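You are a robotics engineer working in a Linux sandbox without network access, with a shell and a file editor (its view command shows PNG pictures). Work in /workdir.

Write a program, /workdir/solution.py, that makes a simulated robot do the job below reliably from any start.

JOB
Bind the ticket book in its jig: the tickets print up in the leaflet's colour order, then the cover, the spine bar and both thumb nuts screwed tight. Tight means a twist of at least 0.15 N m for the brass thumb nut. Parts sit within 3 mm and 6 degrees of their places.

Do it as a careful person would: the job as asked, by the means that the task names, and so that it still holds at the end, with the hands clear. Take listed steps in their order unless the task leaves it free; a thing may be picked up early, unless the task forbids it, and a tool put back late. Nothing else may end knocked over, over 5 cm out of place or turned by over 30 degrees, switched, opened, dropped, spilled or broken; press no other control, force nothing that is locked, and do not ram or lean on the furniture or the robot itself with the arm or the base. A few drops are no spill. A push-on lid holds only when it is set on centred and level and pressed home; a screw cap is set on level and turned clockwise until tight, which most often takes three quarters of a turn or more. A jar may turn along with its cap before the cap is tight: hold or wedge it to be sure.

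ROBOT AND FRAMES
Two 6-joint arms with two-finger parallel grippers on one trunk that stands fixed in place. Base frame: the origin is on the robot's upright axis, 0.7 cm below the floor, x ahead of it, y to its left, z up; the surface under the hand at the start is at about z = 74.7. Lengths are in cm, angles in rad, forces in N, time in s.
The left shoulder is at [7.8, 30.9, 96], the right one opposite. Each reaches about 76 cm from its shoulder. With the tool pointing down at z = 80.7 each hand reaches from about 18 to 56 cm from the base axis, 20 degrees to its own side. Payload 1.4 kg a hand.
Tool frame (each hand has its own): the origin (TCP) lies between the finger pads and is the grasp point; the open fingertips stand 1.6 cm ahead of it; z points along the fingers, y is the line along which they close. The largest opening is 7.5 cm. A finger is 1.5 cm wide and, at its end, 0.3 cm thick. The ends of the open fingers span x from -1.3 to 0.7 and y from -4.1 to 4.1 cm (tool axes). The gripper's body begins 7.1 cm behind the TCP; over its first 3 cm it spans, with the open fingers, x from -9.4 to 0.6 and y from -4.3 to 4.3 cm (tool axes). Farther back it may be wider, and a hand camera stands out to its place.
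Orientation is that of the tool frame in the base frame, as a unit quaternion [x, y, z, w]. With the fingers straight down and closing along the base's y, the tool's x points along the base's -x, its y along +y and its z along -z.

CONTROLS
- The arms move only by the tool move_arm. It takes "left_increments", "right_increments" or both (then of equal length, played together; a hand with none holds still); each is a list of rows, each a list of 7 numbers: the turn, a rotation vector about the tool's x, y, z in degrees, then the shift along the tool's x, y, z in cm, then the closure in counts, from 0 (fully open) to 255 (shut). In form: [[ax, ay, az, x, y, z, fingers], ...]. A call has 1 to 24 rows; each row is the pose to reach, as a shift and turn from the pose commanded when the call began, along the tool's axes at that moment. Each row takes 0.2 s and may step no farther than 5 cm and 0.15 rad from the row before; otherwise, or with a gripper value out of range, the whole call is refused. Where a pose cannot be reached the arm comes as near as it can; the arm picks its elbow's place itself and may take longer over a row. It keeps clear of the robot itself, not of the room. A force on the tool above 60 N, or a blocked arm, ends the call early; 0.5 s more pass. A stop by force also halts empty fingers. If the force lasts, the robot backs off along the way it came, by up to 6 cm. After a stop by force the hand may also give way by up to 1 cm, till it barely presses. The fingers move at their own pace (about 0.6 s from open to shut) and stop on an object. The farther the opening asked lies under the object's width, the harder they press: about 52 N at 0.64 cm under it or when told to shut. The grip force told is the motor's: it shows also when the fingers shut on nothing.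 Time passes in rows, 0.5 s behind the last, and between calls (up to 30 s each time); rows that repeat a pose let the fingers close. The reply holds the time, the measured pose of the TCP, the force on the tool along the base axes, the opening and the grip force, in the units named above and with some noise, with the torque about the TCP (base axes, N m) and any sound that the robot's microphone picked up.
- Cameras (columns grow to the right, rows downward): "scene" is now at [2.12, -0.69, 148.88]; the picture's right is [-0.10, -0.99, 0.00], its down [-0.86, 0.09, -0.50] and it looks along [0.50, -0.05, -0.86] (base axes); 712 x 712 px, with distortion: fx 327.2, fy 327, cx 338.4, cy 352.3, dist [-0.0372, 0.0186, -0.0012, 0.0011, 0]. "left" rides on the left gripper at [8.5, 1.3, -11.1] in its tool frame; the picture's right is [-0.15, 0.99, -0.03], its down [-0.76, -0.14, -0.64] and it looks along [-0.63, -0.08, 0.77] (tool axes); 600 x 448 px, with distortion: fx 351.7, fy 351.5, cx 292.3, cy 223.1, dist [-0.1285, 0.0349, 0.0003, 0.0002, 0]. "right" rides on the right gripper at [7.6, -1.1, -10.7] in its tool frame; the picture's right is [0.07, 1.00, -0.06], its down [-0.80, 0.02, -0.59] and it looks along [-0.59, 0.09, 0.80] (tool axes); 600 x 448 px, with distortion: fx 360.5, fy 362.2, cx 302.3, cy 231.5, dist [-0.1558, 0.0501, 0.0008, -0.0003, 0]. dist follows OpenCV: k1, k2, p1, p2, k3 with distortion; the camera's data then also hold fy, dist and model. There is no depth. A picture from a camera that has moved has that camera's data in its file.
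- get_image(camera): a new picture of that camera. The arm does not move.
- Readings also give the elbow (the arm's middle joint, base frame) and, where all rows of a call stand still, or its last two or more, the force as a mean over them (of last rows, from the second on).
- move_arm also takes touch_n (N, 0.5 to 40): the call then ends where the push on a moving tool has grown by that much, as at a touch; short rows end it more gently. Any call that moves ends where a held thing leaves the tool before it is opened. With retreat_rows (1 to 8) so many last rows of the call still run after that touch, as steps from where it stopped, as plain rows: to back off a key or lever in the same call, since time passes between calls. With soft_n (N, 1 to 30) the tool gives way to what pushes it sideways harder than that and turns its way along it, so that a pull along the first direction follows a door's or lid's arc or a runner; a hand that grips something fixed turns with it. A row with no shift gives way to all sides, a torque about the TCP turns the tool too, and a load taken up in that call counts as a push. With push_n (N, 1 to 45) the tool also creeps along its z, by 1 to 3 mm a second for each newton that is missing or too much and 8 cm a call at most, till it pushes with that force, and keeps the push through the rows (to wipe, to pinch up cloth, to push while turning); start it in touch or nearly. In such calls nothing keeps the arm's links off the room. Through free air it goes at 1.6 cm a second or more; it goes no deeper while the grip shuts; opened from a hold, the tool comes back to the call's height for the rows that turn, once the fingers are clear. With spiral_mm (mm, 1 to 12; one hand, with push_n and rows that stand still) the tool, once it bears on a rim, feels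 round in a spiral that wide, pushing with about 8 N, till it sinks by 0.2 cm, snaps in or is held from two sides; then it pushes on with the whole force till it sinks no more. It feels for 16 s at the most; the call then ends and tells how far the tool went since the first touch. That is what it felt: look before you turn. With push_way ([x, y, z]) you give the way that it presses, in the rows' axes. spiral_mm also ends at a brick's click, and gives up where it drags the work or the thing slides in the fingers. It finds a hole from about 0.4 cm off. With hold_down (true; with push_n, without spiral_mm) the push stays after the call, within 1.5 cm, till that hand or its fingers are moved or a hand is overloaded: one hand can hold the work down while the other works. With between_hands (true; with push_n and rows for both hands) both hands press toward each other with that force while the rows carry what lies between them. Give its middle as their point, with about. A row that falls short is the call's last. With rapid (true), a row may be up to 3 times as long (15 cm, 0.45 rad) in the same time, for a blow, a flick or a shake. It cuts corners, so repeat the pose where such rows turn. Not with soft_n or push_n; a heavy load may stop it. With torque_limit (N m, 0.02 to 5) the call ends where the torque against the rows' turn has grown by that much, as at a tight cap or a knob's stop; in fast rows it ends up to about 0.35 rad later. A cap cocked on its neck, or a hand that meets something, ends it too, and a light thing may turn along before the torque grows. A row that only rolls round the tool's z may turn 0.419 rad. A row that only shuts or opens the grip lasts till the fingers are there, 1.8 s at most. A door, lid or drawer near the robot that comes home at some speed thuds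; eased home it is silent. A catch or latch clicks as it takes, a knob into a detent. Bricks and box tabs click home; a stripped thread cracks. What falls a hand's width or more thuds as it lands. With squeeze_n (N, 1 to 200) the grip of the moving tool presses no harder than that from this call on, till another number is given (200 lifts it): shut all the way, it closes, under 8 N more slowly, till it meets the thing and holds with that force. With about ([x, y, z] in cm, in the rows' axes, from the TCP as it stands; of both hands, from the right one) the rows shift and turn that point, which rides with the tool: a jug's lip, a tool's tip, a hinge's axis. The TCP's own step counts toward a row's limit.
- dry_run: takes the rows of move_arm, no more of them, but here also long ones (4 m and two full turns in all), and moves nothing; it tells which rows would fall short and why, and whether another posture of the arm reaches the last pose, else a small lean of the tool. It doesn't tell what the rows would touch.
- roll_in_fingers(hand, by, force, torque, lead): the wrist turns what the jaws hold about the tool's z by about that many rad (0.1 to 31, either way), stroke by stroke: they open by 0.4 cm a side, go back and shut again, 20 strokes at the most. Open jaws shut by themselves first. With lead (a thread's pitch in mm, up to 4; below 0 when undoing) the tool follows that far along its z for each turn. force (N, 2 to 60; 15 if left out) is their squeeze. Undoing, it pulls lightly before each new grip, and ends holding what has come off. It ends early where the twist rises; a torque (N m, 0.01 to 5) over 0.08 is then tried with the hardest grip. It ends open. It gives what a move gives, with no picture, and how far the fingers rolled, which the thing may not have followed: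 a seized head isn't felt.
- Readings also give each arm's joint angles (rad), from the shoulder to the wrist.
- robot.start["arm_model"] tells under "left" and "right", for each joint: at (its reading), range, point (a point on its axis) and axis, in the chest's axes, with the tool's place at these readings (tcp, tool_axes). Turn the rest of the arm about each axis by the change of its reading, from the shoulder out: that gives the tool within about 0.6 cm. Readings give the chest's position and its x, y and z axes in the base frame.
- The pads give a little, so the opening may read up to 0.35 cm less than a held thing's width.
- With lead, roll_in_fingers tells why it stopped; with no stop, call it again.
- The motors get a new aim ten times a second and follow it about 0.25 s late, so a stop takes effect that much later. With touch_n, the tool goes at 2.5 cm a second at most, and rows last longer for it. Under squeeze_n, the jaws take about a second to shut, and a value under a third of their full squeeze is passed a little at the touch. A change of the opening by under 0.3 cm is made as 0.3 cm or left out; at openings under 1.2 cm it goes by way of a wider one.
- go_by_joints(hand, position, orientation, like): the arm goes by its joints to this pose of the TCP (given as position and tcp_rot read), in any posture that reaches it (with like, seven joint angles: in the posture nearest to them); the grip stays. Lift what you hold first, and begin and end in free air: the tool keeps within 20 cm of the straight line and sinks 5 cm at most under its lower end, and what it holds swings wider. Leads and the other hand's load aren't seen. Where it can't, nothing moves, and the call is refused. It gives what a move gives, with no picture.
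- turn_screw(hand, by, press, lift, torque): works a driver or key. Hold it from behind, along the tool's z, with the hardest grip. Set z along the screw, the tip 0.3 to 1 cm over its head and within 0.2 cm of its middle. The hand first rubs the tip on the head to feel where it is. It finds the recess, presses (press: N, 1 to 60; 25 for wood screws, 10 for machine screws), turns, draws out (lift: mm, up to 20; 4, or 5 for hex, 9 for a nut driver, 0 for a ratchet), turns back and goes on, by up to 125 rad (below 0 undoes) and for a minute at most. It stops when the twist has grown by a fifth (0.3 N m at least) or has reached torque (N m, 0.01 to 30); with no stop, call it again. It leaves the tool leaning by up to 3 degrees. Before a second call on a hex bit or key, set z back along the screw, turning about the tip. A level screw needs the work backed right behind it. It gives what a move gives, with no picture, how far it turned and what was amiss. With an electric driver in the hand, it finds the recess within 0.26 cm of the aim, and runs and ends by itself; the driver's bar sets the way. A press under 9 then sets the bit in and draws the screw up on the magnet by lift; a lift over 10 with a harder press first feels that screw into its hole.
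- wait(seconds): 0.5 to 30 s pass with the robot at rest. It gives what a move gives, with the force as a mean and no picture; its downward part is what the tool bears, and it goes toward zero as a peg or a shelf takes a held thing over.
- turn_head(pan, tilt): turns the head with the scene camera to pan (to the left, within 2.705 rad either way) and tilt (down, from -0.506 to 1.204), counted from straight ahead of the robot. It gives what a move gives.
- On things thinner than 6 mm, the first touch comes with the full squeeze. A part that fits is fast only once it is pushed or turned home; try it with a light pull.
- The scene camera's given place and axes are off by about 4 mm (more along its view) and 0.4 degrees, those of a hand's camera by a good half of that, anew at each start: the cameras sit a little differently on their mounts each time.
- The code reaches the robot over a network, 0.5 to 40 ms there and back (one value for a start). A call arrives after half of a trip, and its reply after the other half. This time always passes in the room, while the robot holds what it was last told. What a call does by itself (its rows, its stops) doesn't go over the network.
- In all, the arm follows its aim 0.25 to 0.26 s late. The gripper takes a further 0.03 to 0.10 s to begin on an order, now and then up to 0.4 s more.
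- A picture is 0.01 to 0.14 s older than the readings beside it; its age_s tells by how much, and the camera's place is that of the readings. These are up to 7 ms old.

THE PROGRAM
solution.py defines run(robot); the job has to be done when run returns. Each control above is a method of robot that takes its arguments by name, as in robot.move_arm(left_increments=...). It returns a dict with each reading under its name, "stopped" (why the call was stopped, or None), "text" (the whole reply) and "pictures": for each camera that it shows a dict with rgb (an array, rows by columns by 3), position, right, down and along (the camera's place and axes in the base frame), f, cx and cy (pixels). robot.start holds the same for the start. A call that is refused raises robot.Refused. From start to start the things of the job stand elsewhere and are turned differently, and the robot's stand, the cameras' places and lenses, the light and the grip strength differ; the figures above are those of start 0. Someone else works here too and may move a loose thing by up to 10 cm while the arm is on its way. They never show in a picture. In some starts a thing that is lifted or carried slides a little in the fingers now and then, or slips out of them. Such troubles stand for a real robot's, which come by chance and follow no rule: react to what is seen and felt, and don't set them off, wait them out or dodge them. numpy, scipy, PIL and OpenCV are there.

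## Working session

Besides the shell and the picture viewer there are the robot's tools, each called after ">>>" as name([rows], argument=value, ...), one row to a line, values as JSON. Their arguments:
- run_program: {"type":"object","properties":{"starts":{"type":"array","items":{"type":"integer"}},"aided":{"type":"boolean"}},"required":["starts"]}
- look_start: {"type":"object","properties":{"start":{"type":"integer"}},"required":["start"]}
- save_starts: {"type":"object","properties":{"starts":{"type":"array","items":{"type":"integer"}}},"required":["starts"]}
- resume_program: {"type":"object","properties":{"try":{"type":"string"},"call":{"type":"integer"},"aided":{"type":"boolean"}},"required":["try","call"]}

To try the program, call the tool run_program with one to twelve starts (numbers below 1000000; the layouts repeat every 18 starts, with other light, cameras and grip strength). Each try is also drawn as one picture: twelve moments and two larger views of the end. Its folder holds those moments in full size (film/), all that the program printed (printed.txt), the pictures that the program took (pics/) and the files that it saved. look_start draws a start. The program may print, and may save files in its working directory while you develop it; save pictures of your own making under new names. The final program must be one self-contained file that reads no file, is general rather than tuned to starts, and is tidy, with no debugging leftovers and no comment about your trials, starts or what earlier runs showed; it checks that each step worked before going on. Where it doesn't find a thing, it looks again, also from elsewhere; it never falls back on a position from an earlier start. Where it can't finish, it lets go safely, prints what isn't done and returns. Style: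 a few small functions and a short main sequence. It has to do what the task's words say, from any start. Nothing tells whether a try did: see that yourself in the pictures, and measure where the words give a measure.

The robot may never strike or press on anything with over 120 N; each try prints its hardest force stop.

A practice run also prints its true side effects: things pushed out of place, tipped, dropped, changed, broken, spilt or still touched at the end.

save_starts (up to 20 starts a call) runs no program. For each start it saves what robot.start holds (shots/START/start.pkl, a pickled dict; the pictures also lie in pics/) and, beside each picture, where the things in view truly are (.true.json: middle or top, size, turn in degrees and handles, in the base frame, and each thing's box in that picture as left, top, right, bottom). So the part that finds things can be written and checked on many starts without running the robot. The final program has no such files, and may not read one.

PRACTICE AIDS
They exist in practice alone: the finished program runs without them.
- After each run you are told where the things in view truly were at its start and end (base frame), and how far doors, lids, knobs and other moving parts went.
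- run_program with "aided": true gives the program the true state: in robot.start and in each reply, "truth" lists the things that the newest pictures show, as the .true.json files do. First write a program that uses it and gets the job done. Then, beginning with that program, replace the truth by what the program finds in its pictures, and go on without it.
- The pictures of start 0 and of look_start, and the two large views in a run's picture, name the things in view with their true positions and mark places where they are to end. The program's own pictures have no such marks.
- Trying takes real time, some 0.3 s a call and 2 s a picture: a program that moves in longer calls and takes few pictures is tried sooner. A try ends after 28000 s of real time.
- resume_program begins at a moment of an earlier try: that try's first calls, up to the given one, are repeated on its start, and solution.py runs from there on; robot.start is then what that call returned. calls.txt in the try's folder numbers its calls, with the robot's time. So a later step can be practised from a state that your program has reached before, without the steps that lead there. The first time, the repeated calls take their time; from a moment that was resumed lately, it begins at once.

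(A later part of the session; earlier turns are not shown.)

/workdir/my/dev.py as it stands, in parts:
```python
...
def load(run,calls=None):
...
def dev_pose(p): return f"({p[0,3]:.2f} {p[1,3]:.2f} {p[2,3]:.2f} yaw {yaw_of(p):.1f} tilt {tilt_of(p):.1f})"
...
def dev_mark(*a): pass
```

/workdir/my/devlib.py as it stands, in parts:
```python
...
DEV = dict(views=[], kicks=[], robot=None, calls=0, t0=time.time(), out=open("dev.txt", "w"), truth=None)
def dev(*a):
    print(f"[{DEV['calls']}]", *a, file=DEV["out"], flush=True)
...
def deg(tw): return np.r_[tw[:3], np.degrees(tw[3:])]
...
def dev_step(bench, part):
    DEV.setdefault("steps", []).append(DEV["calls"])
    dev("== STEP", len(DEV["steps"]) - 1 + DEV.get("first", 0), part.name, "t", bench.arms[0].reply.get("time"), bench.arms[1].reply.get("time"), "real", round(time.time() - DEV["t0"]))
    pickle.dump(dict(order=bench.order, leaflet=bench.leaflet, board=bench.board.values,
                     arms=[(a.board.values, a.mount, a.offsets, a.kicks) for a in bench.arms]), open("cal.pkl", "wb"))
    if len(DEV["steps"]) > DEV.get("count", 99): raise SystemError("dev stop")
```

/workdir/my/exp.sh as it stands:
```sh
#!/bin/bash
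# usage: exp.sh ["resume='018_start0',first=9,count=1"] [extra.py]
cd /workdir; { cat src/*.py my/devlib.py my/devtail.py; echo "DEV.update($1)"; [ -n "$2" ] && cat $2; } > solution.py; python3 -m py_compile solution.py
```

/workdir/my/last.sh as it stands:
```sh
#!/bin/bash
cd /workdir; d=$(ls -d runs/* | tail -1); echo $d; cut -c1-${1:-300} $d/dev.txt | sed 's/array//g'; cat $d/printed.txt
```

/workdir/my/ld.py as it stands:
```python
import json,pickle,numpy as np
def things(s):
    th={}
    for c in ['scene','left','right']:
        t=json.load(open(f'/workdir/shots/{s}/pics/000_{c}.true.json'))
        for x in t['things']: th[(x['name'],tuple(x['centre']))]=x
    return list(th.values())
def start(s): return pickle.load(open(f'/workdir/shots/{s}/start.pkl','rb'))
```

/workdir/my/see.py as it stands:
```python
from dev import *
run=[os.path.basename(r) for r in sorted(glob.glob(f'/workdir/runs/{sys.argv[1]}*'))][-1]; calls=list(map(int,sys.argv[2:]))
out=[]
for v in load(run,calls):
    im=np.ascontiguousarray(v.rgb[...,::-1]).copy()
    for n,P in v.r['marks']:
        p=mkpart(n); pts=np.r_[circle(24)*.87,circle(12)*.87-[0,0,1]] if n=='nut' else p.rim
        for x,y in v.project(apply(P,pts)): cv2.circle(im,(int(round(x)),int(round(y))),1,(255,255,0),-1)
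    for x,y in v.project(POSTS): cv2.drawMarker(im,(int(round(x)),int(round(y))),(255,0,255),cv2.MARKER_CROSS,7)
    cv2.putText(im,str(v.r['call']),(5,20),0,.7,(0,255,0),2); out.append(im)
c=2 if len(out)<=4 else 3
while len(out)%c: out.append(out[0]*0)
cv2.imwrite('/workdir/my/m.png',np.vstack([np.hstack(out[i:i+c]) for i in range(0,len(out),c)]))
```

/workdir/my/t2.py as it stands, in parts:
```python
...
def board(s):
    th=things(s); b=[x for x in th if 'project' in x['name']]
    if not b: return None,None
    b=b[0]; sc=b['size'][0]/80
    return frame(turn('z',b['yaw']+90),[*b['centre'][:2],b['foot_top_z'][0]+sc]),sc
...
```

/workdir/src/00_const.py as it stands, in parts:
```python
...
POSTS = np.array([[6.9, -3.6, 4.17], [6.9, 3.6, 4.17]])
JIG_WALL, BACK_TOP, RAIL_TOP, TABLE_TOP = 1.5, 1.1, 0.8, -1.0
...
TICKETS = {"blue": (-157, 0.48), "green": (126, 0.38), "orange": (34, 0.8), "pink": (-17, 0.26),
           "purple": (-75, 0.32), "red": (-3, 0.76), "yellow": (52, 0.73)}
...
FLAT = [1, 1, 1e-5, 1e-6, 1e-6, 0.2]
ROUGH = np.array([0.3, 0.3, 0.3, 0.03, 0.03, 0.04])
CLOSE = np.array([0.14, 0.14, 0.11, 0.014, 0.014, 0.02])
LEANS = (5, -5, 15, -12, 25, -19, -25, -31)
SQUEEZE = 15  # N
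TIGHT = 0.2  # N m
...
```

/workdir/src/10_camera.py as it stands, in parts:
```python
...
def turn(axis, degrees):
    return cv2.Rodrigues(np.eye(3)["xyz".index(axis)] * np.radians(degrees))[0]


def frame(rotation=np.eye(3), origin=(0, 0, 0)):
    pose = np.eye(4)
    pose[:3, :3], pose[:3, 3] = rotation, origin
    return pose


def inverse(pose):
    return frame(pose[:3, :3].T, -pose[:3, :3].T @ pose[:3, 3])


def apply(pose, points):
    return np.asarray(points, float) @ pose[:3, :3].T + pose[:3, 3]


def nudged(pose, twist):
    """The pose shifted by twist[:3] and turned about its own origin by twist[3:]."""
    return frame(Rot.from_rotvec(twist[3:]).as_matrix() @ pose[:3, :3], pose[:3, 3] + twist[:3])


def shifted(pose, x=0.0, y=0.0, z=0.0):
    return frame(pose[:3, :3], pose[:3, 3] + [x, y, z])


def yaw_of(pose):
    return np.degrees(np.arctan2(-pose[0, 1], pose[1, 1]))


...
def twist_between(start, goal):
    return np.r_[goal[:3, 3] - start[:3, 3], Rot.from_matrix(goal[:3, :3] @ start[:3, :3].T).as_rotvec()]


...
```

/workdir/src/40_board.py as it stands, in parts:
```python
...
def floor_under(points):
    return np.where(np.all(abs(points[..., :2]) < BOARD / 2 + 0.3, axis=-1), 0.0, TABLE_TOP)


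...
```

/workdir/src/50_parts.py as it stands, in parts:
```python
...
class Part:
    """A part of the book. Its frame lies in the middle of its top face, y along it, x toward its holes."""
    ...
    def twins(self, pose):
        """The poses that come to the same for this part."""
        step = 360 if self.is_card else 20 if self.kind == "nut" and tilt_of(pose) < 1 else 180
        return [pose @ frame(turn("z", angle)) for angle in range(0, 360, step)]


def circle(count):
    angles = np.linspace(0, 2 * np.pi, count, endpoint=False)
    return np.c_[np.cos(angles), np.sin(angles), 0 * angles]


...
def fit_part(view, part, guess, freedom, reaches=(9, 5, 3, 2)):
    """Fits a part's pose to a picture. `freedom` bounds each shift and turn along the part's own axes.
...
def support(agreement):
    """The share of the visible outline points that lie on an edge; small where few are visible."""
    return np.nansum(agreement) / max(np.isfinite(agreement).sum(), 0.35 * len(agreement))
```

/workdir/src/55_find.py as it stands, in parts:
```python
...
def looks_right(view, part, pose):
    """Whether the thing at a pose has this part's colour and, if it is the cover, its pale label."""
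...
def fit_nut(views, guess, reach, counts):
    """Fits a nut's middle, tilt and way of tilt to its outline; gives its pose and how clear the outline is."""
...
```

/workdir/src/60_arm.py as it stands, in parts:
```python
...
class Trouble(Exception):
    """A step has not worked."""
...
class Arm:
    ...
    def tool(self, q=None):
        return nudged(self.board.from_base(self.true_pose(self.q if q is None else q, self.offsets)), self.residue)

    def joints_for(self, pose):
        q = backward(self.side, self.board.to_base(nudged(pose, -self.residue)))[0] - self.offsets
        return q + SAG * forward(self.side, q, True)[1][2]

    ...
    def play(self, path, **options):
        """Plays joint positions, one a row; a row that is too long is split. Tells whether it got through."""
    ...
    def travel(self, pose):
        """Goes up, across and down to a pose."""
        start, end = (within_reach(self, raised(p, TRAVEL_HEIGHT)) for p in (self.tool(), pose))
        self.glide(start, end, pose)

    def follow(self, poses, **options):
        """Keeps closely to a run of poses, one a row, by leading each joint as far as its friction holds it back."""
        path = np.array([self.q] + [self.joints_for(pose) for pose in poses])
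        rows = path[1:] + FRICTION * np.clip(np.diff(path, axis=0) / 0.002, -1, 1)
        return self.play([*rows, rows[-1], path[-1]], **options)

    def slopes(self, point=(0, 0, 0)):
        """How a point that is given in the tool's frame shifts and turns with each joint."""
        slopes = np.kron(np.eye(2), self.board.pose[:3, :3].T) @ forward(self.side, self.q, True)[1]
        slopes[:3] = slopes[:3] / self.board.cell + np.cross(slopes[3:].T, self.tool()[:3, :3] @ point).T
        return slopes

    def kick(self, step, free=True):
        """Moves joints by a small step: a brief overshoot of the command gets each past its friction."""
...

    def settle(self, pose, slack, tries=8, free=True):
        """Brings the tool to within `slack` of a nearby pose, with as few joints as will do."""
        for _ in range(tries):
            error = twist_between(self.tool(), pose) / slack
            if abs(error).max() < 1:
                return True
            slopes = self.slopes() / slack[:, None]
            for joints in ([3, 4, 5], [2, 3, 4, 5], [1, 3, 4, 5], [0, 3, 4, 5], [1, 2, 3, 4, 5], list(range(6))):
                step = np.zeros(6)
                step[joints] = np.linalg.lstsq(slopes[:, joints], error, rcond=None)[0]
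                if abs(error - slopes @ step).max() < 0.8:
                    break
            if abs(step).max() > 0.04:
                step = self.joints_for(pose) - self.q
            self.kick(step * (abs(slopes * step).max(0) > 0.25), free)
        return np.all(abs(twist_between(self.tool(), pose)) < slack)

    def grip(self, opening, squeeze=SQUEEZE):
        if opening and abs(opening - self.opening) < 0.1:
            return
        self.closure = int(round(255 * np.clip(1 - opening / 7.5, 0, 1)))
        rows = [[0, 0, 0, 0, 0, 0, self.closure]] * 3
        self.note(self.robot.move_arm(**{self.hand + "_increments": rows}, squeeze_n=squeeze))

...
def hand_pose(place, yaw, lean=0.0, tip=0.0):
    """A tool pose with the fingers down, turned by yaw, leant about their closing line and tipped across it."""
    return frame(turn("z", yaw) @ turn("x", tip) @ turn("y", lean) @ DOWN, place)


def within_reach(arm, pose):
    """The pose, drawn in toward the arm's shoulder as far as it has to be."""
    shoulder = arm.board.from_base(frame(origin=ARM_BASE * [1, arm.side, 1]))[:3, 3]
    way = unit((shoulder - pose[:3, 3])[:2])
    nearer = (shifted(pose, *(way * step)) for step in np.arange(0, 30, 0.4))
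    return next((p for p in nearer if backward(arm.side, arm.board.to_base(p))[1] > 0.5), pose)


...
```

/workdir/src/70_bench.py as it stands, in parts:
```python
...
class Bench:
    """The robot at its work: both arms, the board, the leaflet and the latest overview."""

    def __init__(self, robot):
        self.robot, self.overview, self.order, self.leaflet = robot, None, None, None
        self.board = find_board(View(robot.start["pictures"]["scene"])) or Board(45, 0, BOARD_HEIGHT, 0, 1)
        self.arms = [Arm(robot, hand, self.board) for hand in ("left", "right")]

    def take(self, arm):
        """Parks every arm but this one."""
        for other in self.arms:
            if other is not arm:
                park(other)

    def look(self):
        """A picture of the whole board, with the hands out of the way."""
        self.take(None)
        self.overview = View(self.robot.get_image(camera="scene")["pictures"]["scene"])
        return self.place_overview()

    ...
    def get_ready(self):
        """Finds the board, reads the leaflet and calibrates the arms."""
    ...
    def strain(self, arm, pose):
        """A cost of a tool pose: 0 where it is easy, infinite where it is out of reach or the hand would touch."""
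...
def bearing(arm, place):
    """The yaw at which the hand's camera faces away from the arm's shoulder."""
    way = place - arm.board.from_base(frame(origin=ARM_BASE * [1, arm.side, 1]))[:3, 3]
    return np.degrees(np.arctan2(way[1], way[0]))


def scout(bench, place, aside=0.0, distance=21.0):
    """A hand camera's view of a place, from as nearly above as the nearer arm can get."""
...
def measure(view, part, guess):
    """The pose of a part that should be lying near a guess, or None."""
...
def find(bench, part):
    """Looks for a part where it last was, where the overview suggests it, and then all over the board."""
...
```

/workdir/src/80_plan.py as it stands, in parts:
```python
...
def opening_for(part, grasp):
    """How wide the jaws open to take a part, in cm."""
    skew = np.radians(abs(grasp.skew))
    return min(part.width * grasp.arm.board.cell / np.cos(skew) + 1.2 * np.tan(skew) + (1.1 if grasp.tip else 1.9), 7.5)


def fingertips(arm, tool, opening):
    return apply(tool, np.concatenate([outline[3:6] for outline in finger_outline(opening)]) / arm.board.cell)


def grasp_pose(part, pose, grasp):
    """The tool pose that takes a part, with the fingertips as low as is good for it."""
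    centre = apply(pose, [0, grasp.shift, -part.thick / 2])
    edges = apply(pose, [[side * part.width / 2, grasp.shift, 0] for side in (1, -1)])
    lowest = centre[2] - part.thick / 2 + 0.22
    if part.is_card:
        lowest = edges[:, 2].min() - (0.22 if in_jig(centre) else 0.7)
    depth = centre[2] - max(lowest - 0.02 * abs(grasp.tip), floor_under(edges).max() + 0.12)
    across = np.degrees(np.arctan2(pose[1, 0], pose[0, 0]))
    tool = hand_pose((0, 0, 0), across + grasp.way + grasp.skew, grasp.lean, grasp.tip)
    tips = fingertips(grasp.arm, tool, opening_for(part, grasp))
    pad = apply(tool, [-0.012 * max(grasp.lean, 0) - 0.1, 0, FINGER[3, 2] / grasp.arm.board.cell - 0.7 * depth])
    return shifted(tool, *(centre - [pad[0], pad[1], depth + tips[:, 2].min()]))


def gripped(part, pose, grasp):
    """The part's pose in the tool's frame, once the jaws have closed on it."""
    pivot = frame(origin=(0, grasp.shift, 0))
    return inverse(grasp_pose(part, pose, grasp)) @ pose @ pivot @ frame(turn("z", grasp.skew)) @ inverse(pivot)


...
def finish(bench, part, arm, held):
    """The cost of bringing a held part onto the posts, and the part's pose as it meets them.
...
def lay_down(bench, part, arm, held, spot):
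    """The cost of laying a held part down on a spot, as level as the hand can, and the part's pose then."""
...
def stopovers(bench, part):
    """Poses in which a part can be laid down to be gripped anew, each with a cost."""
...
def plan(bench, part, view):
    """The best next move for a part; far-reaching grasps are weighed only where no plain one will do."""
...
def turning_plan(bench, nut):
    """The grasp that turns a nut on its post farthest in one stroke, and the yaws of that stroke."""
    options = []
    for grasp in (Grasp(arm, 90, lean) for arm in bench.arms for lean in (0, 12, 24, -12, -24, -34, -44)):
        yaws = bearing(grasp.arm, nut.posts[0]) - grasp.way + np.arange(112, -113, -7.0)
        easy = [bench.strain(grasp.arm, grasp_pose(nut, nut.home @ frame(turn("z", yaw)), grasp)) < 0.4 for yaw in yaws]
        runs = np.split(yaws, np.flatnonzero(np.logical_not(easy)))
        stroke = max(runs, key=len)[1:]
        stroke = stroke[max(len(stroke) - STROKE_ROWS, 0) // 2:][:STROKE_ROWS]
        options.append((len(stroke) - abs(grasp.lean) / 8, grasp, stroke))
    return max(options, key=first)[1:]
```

>>> resume_program(try="020_start0", call=545, aided=true)

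```text
start 0: the program ran to its end; ended at 764 s after 88 calls; force stops 0; side effects: the hand isn't clear of tbook nut0; picture: runs/022_start0/film.png
truly, at the start (base frame, cm): red gift ticket middle [34.9, -36.6, 76.4], turned 72.0 degrees; orange gift ticket middle [44.8, 21.0, 76.4], turned 87.0 degrees; yellow gift ticket middle [44.7, 7.4, 76.4], turned 78.0 degrees; green gift ticket middle [46.4, -22.2, 76.4], turned -84.0 degrees; blue gift ticket middle [33.7, 20.9, 76.4], turned -103.0 degrees; purple gift ticket middle [34.5, 7.6, 76.4], turned -100.0 degrees; pink gift ticket middle [34.6, -21.9, 76.4], turned -86.0 degrees; ticket book cover middle [46.4, -36.2, 76.4], turned -114.0 degrees; spine bar middle [31.4, -4.8, 76.0], turned 36.0 degrees; brass thumb nut middle [27.6, -29.9, 76.1], turned 155.0 degrees; brass thumb nut middle [25.7, 14.0, 76.1], turned 69.0 degrees; grey project board middle [38.6, -7.5, 75.8], turned -89.0 degrees; ticket book back middle [43.2, -7.4, 77.9], turned -89.0 degrees; pack of backing boards middle [51.1, 63.6, 75.5], turned -11.0 degrees; ticket book leaflet middle [67.4, -7.3, 87.9], turned -91.0 degrees
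truly, at the end (base frame, cm): red gift ticket middle [43.2, -7.4, 76.6], turned -89.0 degrees; orange gift ticket middle [43.1, -7.4, 76.8], turned -89.0 degrees; yellow gift ticket middle [43.2, -7.4, 77.0], turned -89.0 degrees; green gift ticket middle [43.2, -7.3, 77.2], turned -89.0 degrees; blue gift ticket middle [43.2, -7.4, 77.4], turned -89.0 degrees; purple gift ticket middle [43.2, -7.4, 77.6], turned -89.0 degrees; pink gift ticket middle [43.2, -7.4, 77.7], turned -89.0 degrees; ticket book cover middle [43.2, -7.3, 77.9], turned -89.0 degrees; spine bar middle [45.0, -7.3, 78.4], turned 91.0 degrees; brass thumb nut middle [45.0, -10.7, 79.2], turned 81.0 degrees; brass thumb nut middle [25.7, 14.0, 76.1], turned 69.0 degrees; ticket book back middle [43.2, -7.4, 77.9], turned -89.0 degrees; grey project board middle [38.6, -7.5, 75.8], turned -89.0 degrees; ticket book leaflet middle [67.4, -7.3, 87.9], turned -91.0 degrees
```

```bash
cd /workdir; my/last.sh 700 | grep -v '^left\|^right\|^chest\|^head' | sed "s/'centre': //g; s/'//g"
```

```text
runs/022_start0
[0] true board [38.6  -7.5  75.62  1.    0.93] 0.925
[12] grip 102.9 1.51 52.7 [-2.7, -1.1, -0.4] [-0.01, -0.01, -0.03] [{[45.0, -10.7, 79.3], yaw: 30.0, tilt: 0}, {[43.2, -7.4, 77.9], yaw: -89.0, tilt: 0}]
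[12] [{name: brass thumb nut, [45.0, -10.7, 79.3], size: [1.7, 1.7, 0.9], yaw: 30.0, tilt: 0, foot_top_z: [78.8, 79.8]}, {name: brass thumb nut, [25.7, 14.0, 76.1], size: [1.7, 1.7, 0.9], yaw: 69.0, tilt: 0, foot_top_z: [75.6, 76.5]}]
[12] time: 694.7
[14] step 1 90.3 1.51 51.8 [-0.7, -2.1, 0.5] [0.0, 0.04, 0.09] [{[45.0, -10.7, 79.3], yaw: 17.0, tilt: 1}, {[43.2, -7.4, 77.9], yaw: -89.0, tilt: 1}]
[16] step 3 75.9 1.51 52.3 [-1.4, -1.7, -0.4] [-0.02, 0.01, 0.09] [{[45.0, -10.7, 79.3], yaw: 3.0, tilt: 0}, {[43.2, -7.4, 77.9], yaw: -89.0, tilt: 0}]
[18] step 5 61.9 1.51 52.2 [-3.1, -2.0, 0.0] [-0.01, 0.01, 0.08] [{[45.0, -10.6, 79.4], yaw: -11.0, tilt: 0}, {[43.2, -7.4, 77.9], yaw: -89.0, tilt: 0}]
[20] step 7 47.8 1.51 51.8 [-4.3, -2.2, -0.5] [-0.04, -0.05, 0.09] [{[45.0, -10.7, 79.4], yaw: -25.0, tilt: 1}, {[43.2, -7.4, 77.9], yaw: -89.0, tilt: 1}]
[22] step 9 34.0 1.51 52.8 [4.1, 2.7, 1.2] [0.1, 0.07, 0.07] [{[45.0, -10.7, 79.4], yaw: -39.0, tilt: 0}, {[43.2, -7.4, 77.9], yaw: -89.0, tilt: 0}]
[24] step 11 19.7 1.51 51.6 [-2.6, -1.0, 0.1] [-0.02, 0.03, 0.05] [{[45.0, -10.7, 79.3], yaw: -53.0, tilt: 0}, {[43.2, -7.4, 77.9], yaw: -89.0, tilt: 0}]
[26] step 13 5.9 1.51 52.2 [3.3, 0.8, 1.6] [0.17, 0.02, 0.07] [{[45.0, -10.7, 79.3], yaw: -67.0, tilt: 0}, {[43.2, -7.4, 77.9], yaw: -89.0, tilt: 0}]
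[28] step 15 -8.1 1.48 51.9 [3.7, 1.1, 0.2] [0.16, 0.01, 0.06] [{[45.0, -10.7, 79.3], yaw: -81.0, tilt: 0}, {[43.2, -7.4, 77.9], yaw: -89.0, tilt: 0}]
[30] step 17 -22.0 1.48 52.1 [7.0, 3.0, 1.8] [0.12, 0.0, 0.07] [{[45.0, -10.7, 79.3], yaw: -94.0, tilt: 0}, {[43.2, -7.4, 77.9], yaw: -89.0, tilt: 0}]
[32] step 19 -35.9 1.48 51.9 [4.5, 1.0, 0.5] [0.13, 0.01, 0.07] [{[45.0, -10.7, 79.3], yaw: -108.0, tilt: 0}, {[43.2, -7.4, 77.9], yaw: -89.0, tilt: 0}]
[34] step 21 -50.0 1.48 51.8 [5.3, 1.9, 0.0] [0.1, -0.03, 0.09] [{[45.0, -10.7, 79.3], yaw: -122.0, tilt: 0}, {[43.2, -7.4, 77.9], yaw: -89.0, tilt: 0}]
[36] rest -50.0 1.48 52.4 [-0.1, -0.4, 0.6] [0.02, -0.04, 0.03] [{[45.0, -10.7, 79.3], yaw: -122.0, tilt: 0}, {[43.2, -7.4, 77.9], yaw: -89.0, tilt: 0}]
[38] open -50.0 3.59 0.0 [0.7, -0.1, 1.1] [0.07, 0.02, -0.01] [{[45.0, -10.7, 79.3], yaw: -122.0, tilt: 0}, {[43.2, -7.4, 77.9], yaw: -89.0, tilt: 0}]
[50] grip 103.1 1.56 51.8 [0.9, 0.7, 0.7] [-0.06, 0.01, -0.02] [{[45.0, -10.7, 79.3], yaw: -122.0, tilt: 0}, {[43.2, -7.4, 77.9], yaw: -89.0, tilt: 0}]
[52] step 1 89.9 1.56 52.2 [-2.3, -3.1, 1.0] [0.1, 0.07, 0.1] [{[45.0, -10.6, 79.3], yaw: -135.0, tilt: 1}, {[43.2, -7.4, 77.9], yaw: -89.0, tilt: 0}]
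[54] step 3 76.2 1.56 52.2 [-3.2, -1.6, -0.2] [0.11, 0.06, 0.1] [{[45.0, -10.6, 79.3], yaw: -149.0, tilt: 1}, {[43.2, -7.4, 78.0], yaw: -89.0, tilt: 1}]
[56] step 5 62.3 1.56 52.1 [-1.8, -1.2, -0.1] [-0.03, 0.02, 0.09] [{[45.0, -10.7, 79.3], yaw: -163.0, tilt: 0}, {[43.2, -7.4, 77.9], yaw: -89.0, tilt: 0}]
[58] step 7 48.5 1.56 51.2 [-3.8, -1.8, 0.4] [0.02, 0.04, 0.16] [{[45.0, -10.7, 79.3], yaw: -177.0, tilt: 0}, {[43.2, -7.4, 77.9], yaw: -89.0, tilt: 0}]
[60] step 9 34.9 1.56 52.3 [-2.8, -1.6, 0.0] [0.07, 0.01, 0.19] [{[45.0, -10.7, 79.3], yaw: 170.0, tilt: 0}, {[43.2, -7.4, 77.9], yaw: -89.0, tilt: 0}]
[62] step 11 21.2 1.56 52.0 [-1.3, -0.3, -0.1] [0.04, -0.04, 0.22] [{[45.0, -10.7, 79.3], yaw: 156.0, tilt: 0}, {[43.2, -7.4, 77.9], yaw: -89.0, tilt: 0}]
[64] step 13 7.8 1.56 52.1 [3.2, 2.1, 0.4] [0.07, -0.01, 0.35] [{[45.0, -10.7, 79.2], yaw: 143.0, tilt: 0}, {[43.2, -7.4, 77.9], yaw: -89.0, tilt: 0}]
[66] step 15 -5.4 1.56 52.0 [4.8, 1.6, -0.3] [0.08, -0.04, 0.44] [{[45.0, -10.7, 79.2], yaw: 130.0, tilt: 0}, {[43.2, -7.4, 77.9], yaw: -89.0, tilt: 0}]
[68] step 17 -19.1 1.56 52.0 [-0.6, -0.3, 0.5] [0.05, -0.06, 0.55] [{[45.0, -10.7, 79.3], yaw: 116.0, tilt: 0}, {[43.2, -7.4, 77.9], yaw: -89.0, tilt: 0}]
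[70] step 19 -32.7 1.56 51.6 [1.8, -0.7, 0.9] [0.07, 0.0, 0.57] [{[45.0, -10.7, 79.3], yaw: 103.0, tilt: 0}, {[43.2, -7.4, 77.9], yaw: -89.0, tilt: 0}]
[72] step 21 -46.3 1.56 52.0 [2.3, 0.9, 0.1] [0.05, -0.03, 0.67] [{[45.0, -10.7, 79.3], yaw: 90.0, tilt: 0}, {[43.2, -7.4, 77.9], yaw: -89.0, tilt: 0}]
[74] rest -46.6 1.56 52.6 [-0.1, -0.7, -0.7] [0.01, 0.01, 0.09] [{[45.0, -10.7, 79.3], yaw: 89.0, tilt: 0}, {[43.2, -7.4, 77.9], yaw: -89.0, tilt: 0}]
[76] open -46.6 3.56 0.2 [0.8, 0.9, 0.7] [0.01, 0.0, -0.01] [{[45.0, -10.7, 79.2], yaw: 90.0, tilt: 0}, {[43.2, -7.4, 77.9], yaw: -89.0, tilt: 0}]
[82] grip 103.2 1.51 52.6 [-0.2, -0.8, 1.2] [0.02, 0.08, 0.01] [{[45.0, -10.7, 79.2], yaw: 90.0, tilt: 0}, {[43.2, -7.4, 77.9], yaw: -89.0, tilt: 0}]
[84] step 1 94.2 1.51 51.8 [-0.8, -1.2, -0.7] [-0.01, 0.06, 0.73] [{[45.0, -10.7, 79.3], yaw: 81.0, tilt: 1}, {[43.2, -7.4, 78.0], yaw: -89.0, tilt: 1}]
[86] rest 93.9 1.51 51.7 [-0.1, -1.0, -0.4] [-0.04, 0.04, 0.08] [{[45.0, -10.7, 79.3], yaw: 81.0, tilt: 1}, {[43.2, -7.4, 78.0], yaw: -89.0, tilt: 1}]
[88] open 93.9 3.61 0.0 [0.0, -0.2, -0.1] [0.0, -0.01, 0.03] [{[45.0, -10.7, 79.2], yaw: 81.0, tilt: 0}, {[43.2, -7.4, 77.9], yaw: -89.0, tilt: 0}]
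[88] real time 530 cpu 8
```

```bash
cd /workdir/my
python3 - <<'EOF'
from dev import *
L=pickle.load(open('/workdir/runs/019_start0/log.pkl','rb'))
for v in L['views']:
    if 210<v['call']<224 or 112<v['call']<132: print(v['call'],dev_pose(v['tool']),[dev_pose(m[1]) for m in v['marks']])
K=L['kicks']
S=np.array([k[1] for k in K])*1000; M=np.array([k[3] for k in K])*1000
for j in range(6):
    o=f'j{j} '
    for lo,hi in ((0.01,2),(2,5),(5,12),(12,30),(30,999)):
      for sg in (1,-1):
        m=(S[:,j]*sg>lo)&(S[:,j]*sg<=hi)
        if m.sum()>1: o+=f'[{sg*lo:.0f}..{sg*hi}] n{m.sum()} {np.mean((M-S)[m,j])*sg:.1f}±{np.std((M-S)[m,j]):.1f} '
    m=S[:,j]==0; print(o,'idle',M[m,j].std().round(2))
EOF
python3 see.py 019 212 215 218 221 223
```

```text
115 (7.29 15.35 5.83 yaw 77.0 tilt 17.9) ['(6.90 15.95 1.00 yaw 166.9 tilt 0.0)']
119 (6.73 15.36 3.12 yaw 77.0 tilt 20.0) ['(6.91 15.96 1.00 yaw 166.8 tilt 0.0)']
126 (6.74 15.35 2.13 yaw 76.4 tilt 19.3) ['(6.91 15.97 1.00 yaw 166.8 tilt 0.0)']
131 (6.77 15.47 2.02 yaw 76.9 tilt 19.6) ['(6.87 15.93 1.03 yaw 166.8 tilt 0.1)']
212 (-2.78 29.73 9.02 yaw -17.8 tilt 20.7) ['(-4.70 30.80 1.00 yaw -13.6 tilt 0.0)']
215 (-4.60 31.13 5.34 yaw -103.8 tilt 18.4) ['(-4.70 30.79 1.00 yaw -13.7 tilt 0.0)']
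218 (-4.36 31.32 3.22 yaw -103.6 tilt 19.1) ['(-4.58 30.87 1.00 yaw -17.4 tilt 0.0)']
221 (-4.31 31.35 2.08 yaw -107.4 tilt 19.0) ['(-4.58 30.86 1.00 yaw -17.4 tilt 0.0)']
223 (-4.30 31.35 2.09 yaw -107.4 tilt 19.0) ['(-4.46 30.82 1.00 yaw -17.7 tilt 0.1)']
j0 [2..5] n3 0.4±2.9 [-2..-5] n2 0.2±0.6 [5..12] n6 -0.9±1.8 [-5..-12] n9 1.0±2.9 [12..30] n2 4.1±1.8  idle 0.99
j1 [0..2] n2 -0.1±0.0 [2..5] n10 -3.2±2.7 [5..12] n11 -4.0±4.0 [12..30] n15 -0.6±7.6 [30..999] n16 5.5±5.1  idle 0.63
j2 [2..5] n5 -1.3±4.3 [-2..-5] n2 6.4±8.5 [5..12] n14 0.1±4.2 [-5..-12] n16 2.0±4.7 [12..30] n13 2.9±7.6 [-12..-30] n10 0.9±6.5 [30..999] n8 -1.8±9.7  idle 1.81
j3 [0..2] n13 -0.4±1.2 [-0..-2] n9 2.4±3.0 [2..5] n10 -0.5±1.9 [-2..-5] n17 -0.1±2.4 [5..12] n5 1.2±4.4 [-5..-12] n11 0.1±2.3 [12..30] n4 0.5±1.4 [-12..-30] n6 -1.1±3.2 [-30..-999] n23 -7.7±5.0  idle 1.55
j4 [-0..-2] n5 -0.5±1.4 [2..5] n11 0.1±1.4 [-2..-5] n4 -1.2±1.2 [5..12] n19 0.2±1.6 [-5..-12] n11 -0.0±1.5 [12..30] n5 1.0±1.0 [-12..-30] n8 1.0±0.9  idle 0.57
j5 [5..12] n13 0.4±2.0 [-5..-12] n4 0.3±1.6 [12..30] n6 2.7±2.3 [-12..-30] n11 2.2±2.4  idle 0.79
```

```bash
cd /workdir; cat > src/90_job.py <<'EOF'


# ---------------------------------------------------------------- handling a part

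def pinches(arm, part):
    """Whether the jaws stand as far apart as they do on this part."""
    return -0.55 < arm.opening - part.width * arm.board.cell < 0.2


def refit(view, part, guess, level_known=False):
    """The pose of a part that should be close to a guess, and how well the picture bears it out."""
    if part.kind == "nut":
        pose, score = fit_nut([view], guess, (0.5, 0.5, 0, 0, 0), (9, 9, 1, 1, 1))
        return score, frame(guess[:3, :3], pose[:3, 3])
    freedom = [0.3, 1, 0.5, 0.2, 0.1, 0.1] if part.is_card and not level_known else FLAT
    fits = [fit_part(view, part, guess, freedom, (40, 28, 18, 11, 6, 3, 2)[skip:]) for skip in (4, 2, 0)]
    return max(((support(agreement), pose) for pose, agreement in fits), key=first)


class Hold:
    """A part in a hand; `held` is its pose in the tool's frame."""

    def __init__(self, arm, part, held):
        self.arm, self.part, self.held = arm, part, held

    def pose(self):
        return self.arm.tool() @ self.held

    def tool_for(self, pose, rise=0.0):
        return shifted(pose, z=rise) @ inverse(self.held)

    def depth(self):
        """How far below the posts' tips the holes are, for the one that is highest."""
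        return POSTS[0, 2] - apply(self.pose(), self.part.holes - [0, 0, self.part.thick])[:, 2].max()

    def check(self, level=None):
        """Looks whether the part has slid in the fingers; `level` is the height of its underside, where known."""
        if not pinches(self.arm, self.part):
            raise Trouble(f"the {self.part.name} isn't between the fingers")
        view, guess = self.arm.look(), self.pose()
        if level is not None:
            guess = shifted(guess, z=level - apply(guess, self.part.mouth)[2])
        score, pose = refit(view, self.part, guess, level is not None)
        slid = abs(apply(pose, self.part.holes) - apply(guess, self.part.holes)).max() > 0.14
        if level is not None or score < 0.7 or slid: dev("    held", dev_pose(pose), round(score, 2), "moved", deg(twist_between(self.pose(), pose)), self.arm.opening)  # DEV
        dev_mark(self.part, pose)  # DEV
        if score > 0.5 and (slid or level is not None):
            self.held = inverse(self.arm.tool()) @ pose
        return self.pose()


def pick(bench, part, move):
    """Takes a part, looking again on the way down whether it still lies there."""
    grasp, arm, pose = move.grasp, move.grasp.arm, move.start
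    bench.take(arm)
    arm.grip(opening_for(part, grasp))
    arm.travel(shifted(grasp_pose(part, pose, grasp), z=2.6))
    for rise, slack in ((1.3, ROUGH), (0, CLOSE), (0, CLOSE)):
        seen = measure(arm.look(), part, pose)
        if seen is not None:
            part.pose, seen = seen, min(part.twins(seen), key=lambda twin: abs(twin - pose)[:3, :3].max())
        if seen is None or abs(twist_between(pose, seen) / ROUGH).max() > 5:
            raise Trouble(f"the {part.name} doesn't lie as it did")
        if abs(twist_between(pose, seen) / ROUGH).max() > 0.5: dev("  SHIFTED", deg(twist_between(pose, seen)))  # DEV
        pose = seen
        arm.settle(shifted(grasp_pose(part, pose, grasp), z=rise), slack)
    if part.is_card and grip_depth(part, pose, grasp) < 0.3:
        arm.play([arm.joints_for(shifted(arm.tool(), z=-depth)) for depth in (1.6, 0.8)])
    arm.grip(0)
    dev("  gripped", arm.opening, deg(twist_between(grasp_pose(part, pose, grasp), arm.tool())))  # DEV
    bench.hold = Hold(arm, part, inverse(arm.tool()) @ grasp_pose(part, pose, grasp) @ gripped(part, pose, grasp))
    bench.hold.check(apply(pose, part.mouth)[2])
    arm.lift()
    return bench.hold


def let_go(bench):
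    """Opens the fingers and lifts the hand clear."""
    hold, bench.hold = bench.hold, None
    hold.part.pose = hold.pose()
    hold.arm.grip(hold.part.width * hold.arm.board.cell + 1.6)
    hold.arm.lift()


def set_down(bench, spot):
    """Lays the held part down on a spot."""
    hold = bench.hold
    hold.arm.travel(hold.tool_for(lay_down(bench, hold.part, hold.arm, hold.held, spot)[1], 2.2))
    hold.check()
    _, pose = lay_down(bench, hold.part, hold.arm, hold.held, spot)
    hold.arm.settle(hold.tool_for(pose), ROUGH * [1, 1, 0.4, 1, 1, 1], tries=4, free=False)
    dev("  set down", dev_pose(hold.pose()), "for", dev_pose(pose))  # DEV
    let_go(bench)


def put_away(bench):
    """Frees the hand: what it still holds is laid down on a clear spot."""
    hold = bench.hold
    hold.arm.lift()
    try:
        if pinches(hold.arm, hold.part):
            spots = [(cost + lay_down(bench, hold.part, hold.arm, hold.held, spot)[0], spot)
                     for cost, spot in stopovers(bench, hold.part)]
            set_down(bench, min(spots, key=first)[1])
    except Trouble as trouble:
        print(f"While laying the {hold.part.name} down: {trouble}.")
    if bench.hold:
        let_go(bench)


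# ---------------------------------------------------------------- onto the posts

def aim(hold, goal):
    """Lines the holes up over the posts with the wrist, so that the shoulder alone will bring them down on them."""
    arm, mouth = hold.arm, frame(origin=hold.part.mouth)
    joints = [1, 3, 4] if hold.part.kind == "nut" else [1, 3, 4, 5]
    weight = np.array([1, 1, 1, 0, 0, abs(hold.part.holes[0, 1])])
    for slack in np.linspace(0.03, 0.06, 14):
        error, step = twist_between(hold.check() @ mouth, goal @ mouth), np.zeros(6)
        slopes = arm.slopes(apply(hold.held, hold.part.mouth)) * weight[:, None]
        step[joints] = np.linalg.lstsq(slopes[:, joints], error * weight, rcond=None)[0]
        misses = np.linalg.norm((slopes * step)[[0, 1, 5]], axis=0) * [0, 0, 0, 1, 1, 1]
        if not 0.07 < -error[2] < 0.5 or misses.max() > 0.6 or abs(error[3:5]).max() > 0.04:
            arm.settle(hold.tool_for(goal, 0.28), HOVER, tries=4)
        elif misses.max() > slack:
            arm.kick(0.85 * step * (misses > 0.8 * slack))
        else:
            break
    dev("    aim", round((slack - 0.03) / 0.03 * 13), deg(-error), misses[3:])  # DEV
    if misses.max() > 0.25:
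        raise Trouble(f"the {hold.part.name} can't be lined up with the posts")


def goes_on(hold):
    """Lowers the part by the shoulder; tells whether the posts have entered its holes."""
    arm, enough = hold.arm, 0.17 if hold.part.kind == "nut" else 0.3
    for count in range(4):
        arm.kick(np.eye(6)[1] * (min(hold.depth(), 0.2) - 0.6) / arm.slopes()[2, 1], free=False)
        hold.check()
        dev("    depth", round(hold.depth(), 2), dev_pose(hold.pose()), arm.reply[arm.hand + "_contact_force"])  # DEV
        if hold.depth() > enough:
            if abs(apply(hold.pose(), hold.part.mouth) - hold.part.posts.mean(0))[:2].max() > 0.7:
                raise Trouble(f"the {hold.part.name} has come down beside the posts")
            return True
        if count and hold.depth() < enough / 2:
            break
    return False


def land(bench):
    """Sets the held part on the posts; where it comes to rest on their tips, tries again a little to the side."""
    hold = bench.hold
    for attempt, offset in enumerate(np.r_[np.zeros((2, 3)), 0.08 * circle(6), 0.16 * circle(10)]):
        cost, goal = finish(bench, hold.part, hold.arm, hold.held)
        if cost == np.inf:
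            raise Trouble(f"the {hold.part.name} has turned too far in the fingers")
        if abs(twist_between(hold.pose(), goal) / ROUGH).max() > 4:
            hold.arm.travel(hold.tool_for(goal, 1.6))
        aim(hold, shifted(goal, *offset))
        if goes_on(hold):
            dev("  LANDED", attempt, offset)  # DEV
            return goal
        if not hold.part.is_card:
            hold.check(POSTS[0, 2])
    raise Trouble(f"the {hold.part.name} doesn't go onto the posts")


def slide_down(hold, goal):
    """Lowers a part along the posts as far as the fingertips stay above the jig and the stack."""
    tips = fingertips(hold.arm, hold.tool_for(goal), hold.arm.opening)[:, 2].min()
    way = min(tips - max(hold.part.level, JIG_WALL) - 0.1, POSTS[0, 2] - hold.part.level - 0.1)
    if way > hold.depth():
        hold.arm.follow([hold.tool_for(goal, -depth) for depth in np.arange(way, hold.depth(), -0.3)[::-1]])
    dev("  lowered", round(way, 2), dev_pose(hold.pose()), hold.arm.reply[hold.arm.hand + "_contact_force"])  # DEV


def on_posts(part):
    """Whether the part, as it was last seen, has a post in each hole."""
    holes = apply(part.pose, part.holes - [0, 0, part.thick])
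    return all(min(np.linalg.norm((holes - post)[:, :2], axis=1)) < 0.45 for post in part.posts) and (
        holes[:, 2].max() < POSTS[0, 2])


def seated(view, part):
    """Whether a picture shows the part in its place."""
    score, pose = refit(view, part, part.home)
    dev("  seated?", dev_pose(pose), round(score, 2), "home", dev_pose(part.home)); dev_mark(part, pose)  # DEV
    if part.kind == "nut":
        return score > 0.45 and abs(pose - part.home).max() < 0.45
    return score > 0.5 and looks_right(view, part, pose) and np.all(abs(twist_between(part.home, pose)) < SEATED)


def press_down(bench, part):
    """Pushes a part that has stuck on the posts down with the shut fingertips, between the posts."""
    spot = [*POSTS.mean(0)[:2], part.home[2, 3]]
    options = [(bench.strain(arm, pose) + abs(lean) / 20, arm, pose) for arm in bench.arms for lean in LEANS
               for pose in [hand_pose(spot, bearing(arm, spot), lean) @ frame(origin=(0, 0, -1.7))]]
    _, arm, pose = min(options, key=first)
    bench.take(arm)
    arm.grip(0)
    arm.travel(shifted(pose, z=POSTS[0, 2] + 1 - spot[2]))
    arm.look()
    arm.follow([shifted(pose, z=rise) for rise in np.linspace(POSTS[0, 2] + 1 - spot[2], 0, 10)])
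    arm.lift()


# ---------------------------------------------------------------- the thumb nuts

def turn_nut(hold, yaws, push=0.0, **options):
    """Turns the held nut about its post through these yaws; gives the twist that stopped it or that is left."""
    top = [*hold.part.posts[0, :2], hold.pose()[2, 3] - push]
    through = hold.arm.follow([hold.tool_for(frame(turn("z", yaw), top)) for yaw in yaws], **options)
    dev("  turned", dev_pose(hold.pose()), hold.arm.opening, hold.arm.reply[hold.arm.hand + "_contact_force"], hold.arm.reply[hold.arm.hand + "_torque"])  # DEV
    return hold.arm.reply[hold.arm.hand + "_torque"][2] if through else TIGHT


def screw(bench, nut, twist=0.0):
    """Turns a nut on its post, stroke by stroke, till a short test turn shows that it is tight."""
    grasp, yaws = turning_plan(bench, nut)
    arm, top = grasp.arm, nut.home[:3, 3] + [0, 0, 0.2]
    tools = [grasp_pose(nut, frame(turn("z", yaw), top), grasp) for yaw in yaws]
    bench.take(arm)
    arm.grip(3.6)
    arm.travel(shifted(tools[0], z=2))
    for _ in range(int(MOST_TURNS * 360 / (yaws[0] - yaws[-1]))):
        arm.look()
        arm.settle(tools[0], CLOSE * [1, 1, 1.3, 1, 1, 3])
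        arm.grip(0, HARD_SQUEEZE)
        if not pinches(arm, nut):
            arm.grip(3.6)
            raise Trouble("the nut isn't on its post")
        hold = Hold(arm, nut, inverse(arm.tool()) @ frame(turn("z", yaw_of(arm.tool()) - grasp.way), top))
        tight = twist > 0.7 * TIGHT and turn_nut(hold, yaws[1:2]) > 1.1 * TIGHT
        if not tight:
            twist = turn_nut(hold, yaws[1:], torque_limit=TIGHT - twist * (twist > 0.7 * TIGHT) / 2)
        arm.play([arm.q])
        arm.grip(3.6, HARD_SQUEEZE)
        if tight:
            return arm.lift()
        arm.follow([shifted(tool, z=0.7) for tool in tools[-2::-1]])
    raise Trouble("the nut turns without coming tight")


# ---------------------------------------------------------------- the job

def advance(bench, part):
    """Brings a part one move nearer to its place; tells whether it is there now."""
    if part.pose is not None and on_posts(part) and seated(scout(bench, part.home[:3, 3]), part):
        return True
    view = find(bench, part)
    if on_posts(part):
        press_down(bench, part)
        return False
    move = plan(bench, part, view)
    hold = pick(bench, part, move)
    if not move.final:
        set_down(bench, move.goal)
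        return False
    goal = land(bench)
    if part.kind == "nut":
        turn_nut(hold, yaw_of(goal) - np.linspace(5, FIRST_TURN, 4), push=0.3)
    else:
        slide_down(hold, goal)
    let_go(bench)
    return seated(hold.arm.look(), part)


def fit_on(bench, part):
    """Puts one part on the book, starting again from wherever it lies if a step fails."""
    for _ in range(MOST_MOVES):
        try:
            if advance(bench, part):
                return screw(bench, part) if part.kind == "nut" else None
        except Trouble as trouble:
            print(f"Trying again: {trouble}.")
            dev("TROUBLE", trouble)  # DEV
            if bench.hold:
                put_away(bench)
    raise Trouble(f"the {part.name} can't be fitted")


def parts_in_order(colours):
    parts, level = [], BACK_TOP
    for name in colours + ["cover", "bar"]:
        parts.append(Part(name, POSTS, level))
        level += parts[-1].thick
    return parts + [Part("nut", post[None], level) for post in POSTS]


def run(robot):
    bench, to_do = Bench(robot), parts_in_order(list(TICKETS))
    try:
        bench.get_ready()
        to_do = parts_in_order(bench.order)
        first_nut = to_do[-2]
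        while to_do:
            dev_step(bench, to_do[0])  # DEV
            fit_on(bench, to_do[0])
            to_do.pop(0)
        screw(bench, first_nut, twist=TIGHT)
    except (Trouble, robot.Refused) as trouble:
        print(f"Stopped: {trouble}. Not done: {', '.join(part.name for part in to_do) or 'the last check'}.")
    bench.take(None)
EOF
python3 - <<'EOF'
p='/workdir/src/60_arm.py'; s=open(p).read()
s=s.replace('''    def slopes(self, point''','''    def lift(self):
        """Draws the hand straight up, clear of what is beside the fingers."""
        self.follow([within_reach(self, shifted(self.tool(), z=rise)) for rise in (0.3, 0.7, 1.2, 1.8, 2.5, 3.2)])

    def slopes(self, point''')
old=s[s.index("    def settle("):s.index("    def grip(")]
s=s.replace(old,'''    def settle(self, pose, slack, tries=8, free=True):
        """Brings the tool to within `slack` of a nearby pose; the last bit with as few joints as will do."""
        for _ in range(tries):
            error = twist_between(self.tool(), pose)
            rows = int(abs(error / ROUGH).max() / 1.3)
            if np.all(abs(error) < slack):
                return
            if rows > 1:
                self.follow([nudged(self.tool(), error * (row + 1) / rows) for row in range(rows)])
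                continue
            slopes = self.slopes() / slack[:, None]
            for joints in ([3, 4, 5], [2, 3, 4, 5], [1, 3, 4, 5], [0, 3, 4, 5], [1, 2, 3, 4, 5], list(range(6))):
                step = np.zeros(6)
                step[joints] = np.linalg.lstsq(slopes[:, joints], error / slack, rcond=None)[0]
                if abs(error / slack - slopes @ step).max() < 0.8:
                    break
            self.kick(step * (abs(slopes * step).max(0) > 0.25), free)
        if tries == 8: dev("  UNSETTLED", deg(twist_between(self.tool(), pose)))  # DEV

''')
open(p,'w').write(s)
p='/workdir/src/00_const.py'; s=open(p).read()
old=s[s.index("SQUEEZE = 15"):]
s=s.replace(old,'''SQUEEZE, HARD_SQUEEZE = 15, 200  # N
TIGHT = 0.3  # N m; twice what the job asks, since the joints' friction blurs the reading
FIRST_TURN, STROKE_ROWS, MOST_TURNS, MOST_MOVES = 20, 23, 9, 10
''').replace("LEANS =","HOVER = np.array([0.2, 0.2, 0.1, 0.012, 0.02, 0.05])\nSEATED = np.array([0.25, 0.25, 0.25, 0.04, 0.06, 0.05])\nLEANS =")
open(p,'w').write(s)
p='/workdir/src/70_bench.py'; s=open(p).read()
s=s.replace("""        self.robot, self.overview, self.order, self.leaflet = robot, None, None, None
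""","""        self.robot = robot
        self.overview = self.order = self.leaflet = self.hold = None
""").replace("the leaflet and the latest overview.","the leaflet, the latest overview and what is held.")
open(p,'w').write(s)
p='/workdir/src/80_plan.py'; s=open(p).read()
old=s[s.index("def grasp_pose"):s.index("    across = np.degrees")]
s=s.replace(old,'''def grip_depth(part, pose, grasp):
    """How far the fingertips go below the middle of a part; farthest for a card that has air under its edges."""
    edges = apply(pose, [[side * part.width / 2, grasp.shift, -part.thick / 2] for side in (1, -1)])
    below = part.thick / 2 - 0.22
    if part.is_card:
        below = np.ptp(edges[:, 2]) / 2 + (0.6 if edges[:, 2].min() < RAIL_TOP + 0.2 else 0.1)
    return min(below + 0.02 * abs(grasp.tip), edges[:, 2].mean() - floor_under(edges).max() - 0.12)


def grasp_pose(part, pose, grasp):
    """The tool pose that takes a part."""
    centre, depth = apply(pose, [0, grasp.shift, -part.thick / 2]), grip_depth(part, pose, grasp)
''')
s=s.replace("np.arange(112, -113, -7.0)","np.arange(112.5, -113, -7.5)")
open(p,'w').write(s)
EOF
cat > my/sum.sh <<'EOF'
#!/bin/bash
# usage: sum.sh RUN [pattern]
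cd /workdir; for d in $(ls -d runs/$1_* | sort -t t -k3 -n); do echo "##### $d"; grep -E "${2:-TROUBLE|NOT placed|SHIFTED|UNSETTLED|stopped|resync|Error|real time}" $d/dev.txt | cut -c1-${3:-160}; grep -v "Trying again" $d/printed.txt; done
EOF
cat > my/brief.py <<'EOF'
import sys,glob,re
for d in sorted(glob.glob(f'/workdir/runs/{sys.argv[1]}_*'),key=lambda d:int(d.split('start')[1])):
    o=f"{d.split('/')[-1]}(L{int(d.split('start')[1])%18}):"; n=0
    for l in open(d+'/dev.txt'):
        w=l.split()
        if len(w)<3: continue
        if w[1]=='turned': n+=1; last=l.split()[-1].strip('[]') or l.split()[-2]; continue
        if n and w[1] in('==','real','TROUBLE'): o+=f' t{n}:{last}'; n=0
        if w[1]=='==': o+=' |'+w[4][:3]
        elif w[1]=='plan': o+=f' {w[4][0]}{w[6].strip(",")}'+('' if 'True' in l else '>')
        elif w[1]=='LANDED': o+=f'#{w[2]}'
        elif w[1]=='TROUBLE': o+=f' T{w[0]}'
        elif w[1]=='view': o+='?'
        elif w[1]=='real': o+=f' || {w[0]} {w[3]}s'
        elif 'Error' in l: o+=' ERR'
    print(o)
EOF
chmod +x my/sum.sh; my/exp.sh ""
```

```text
(no output)
```

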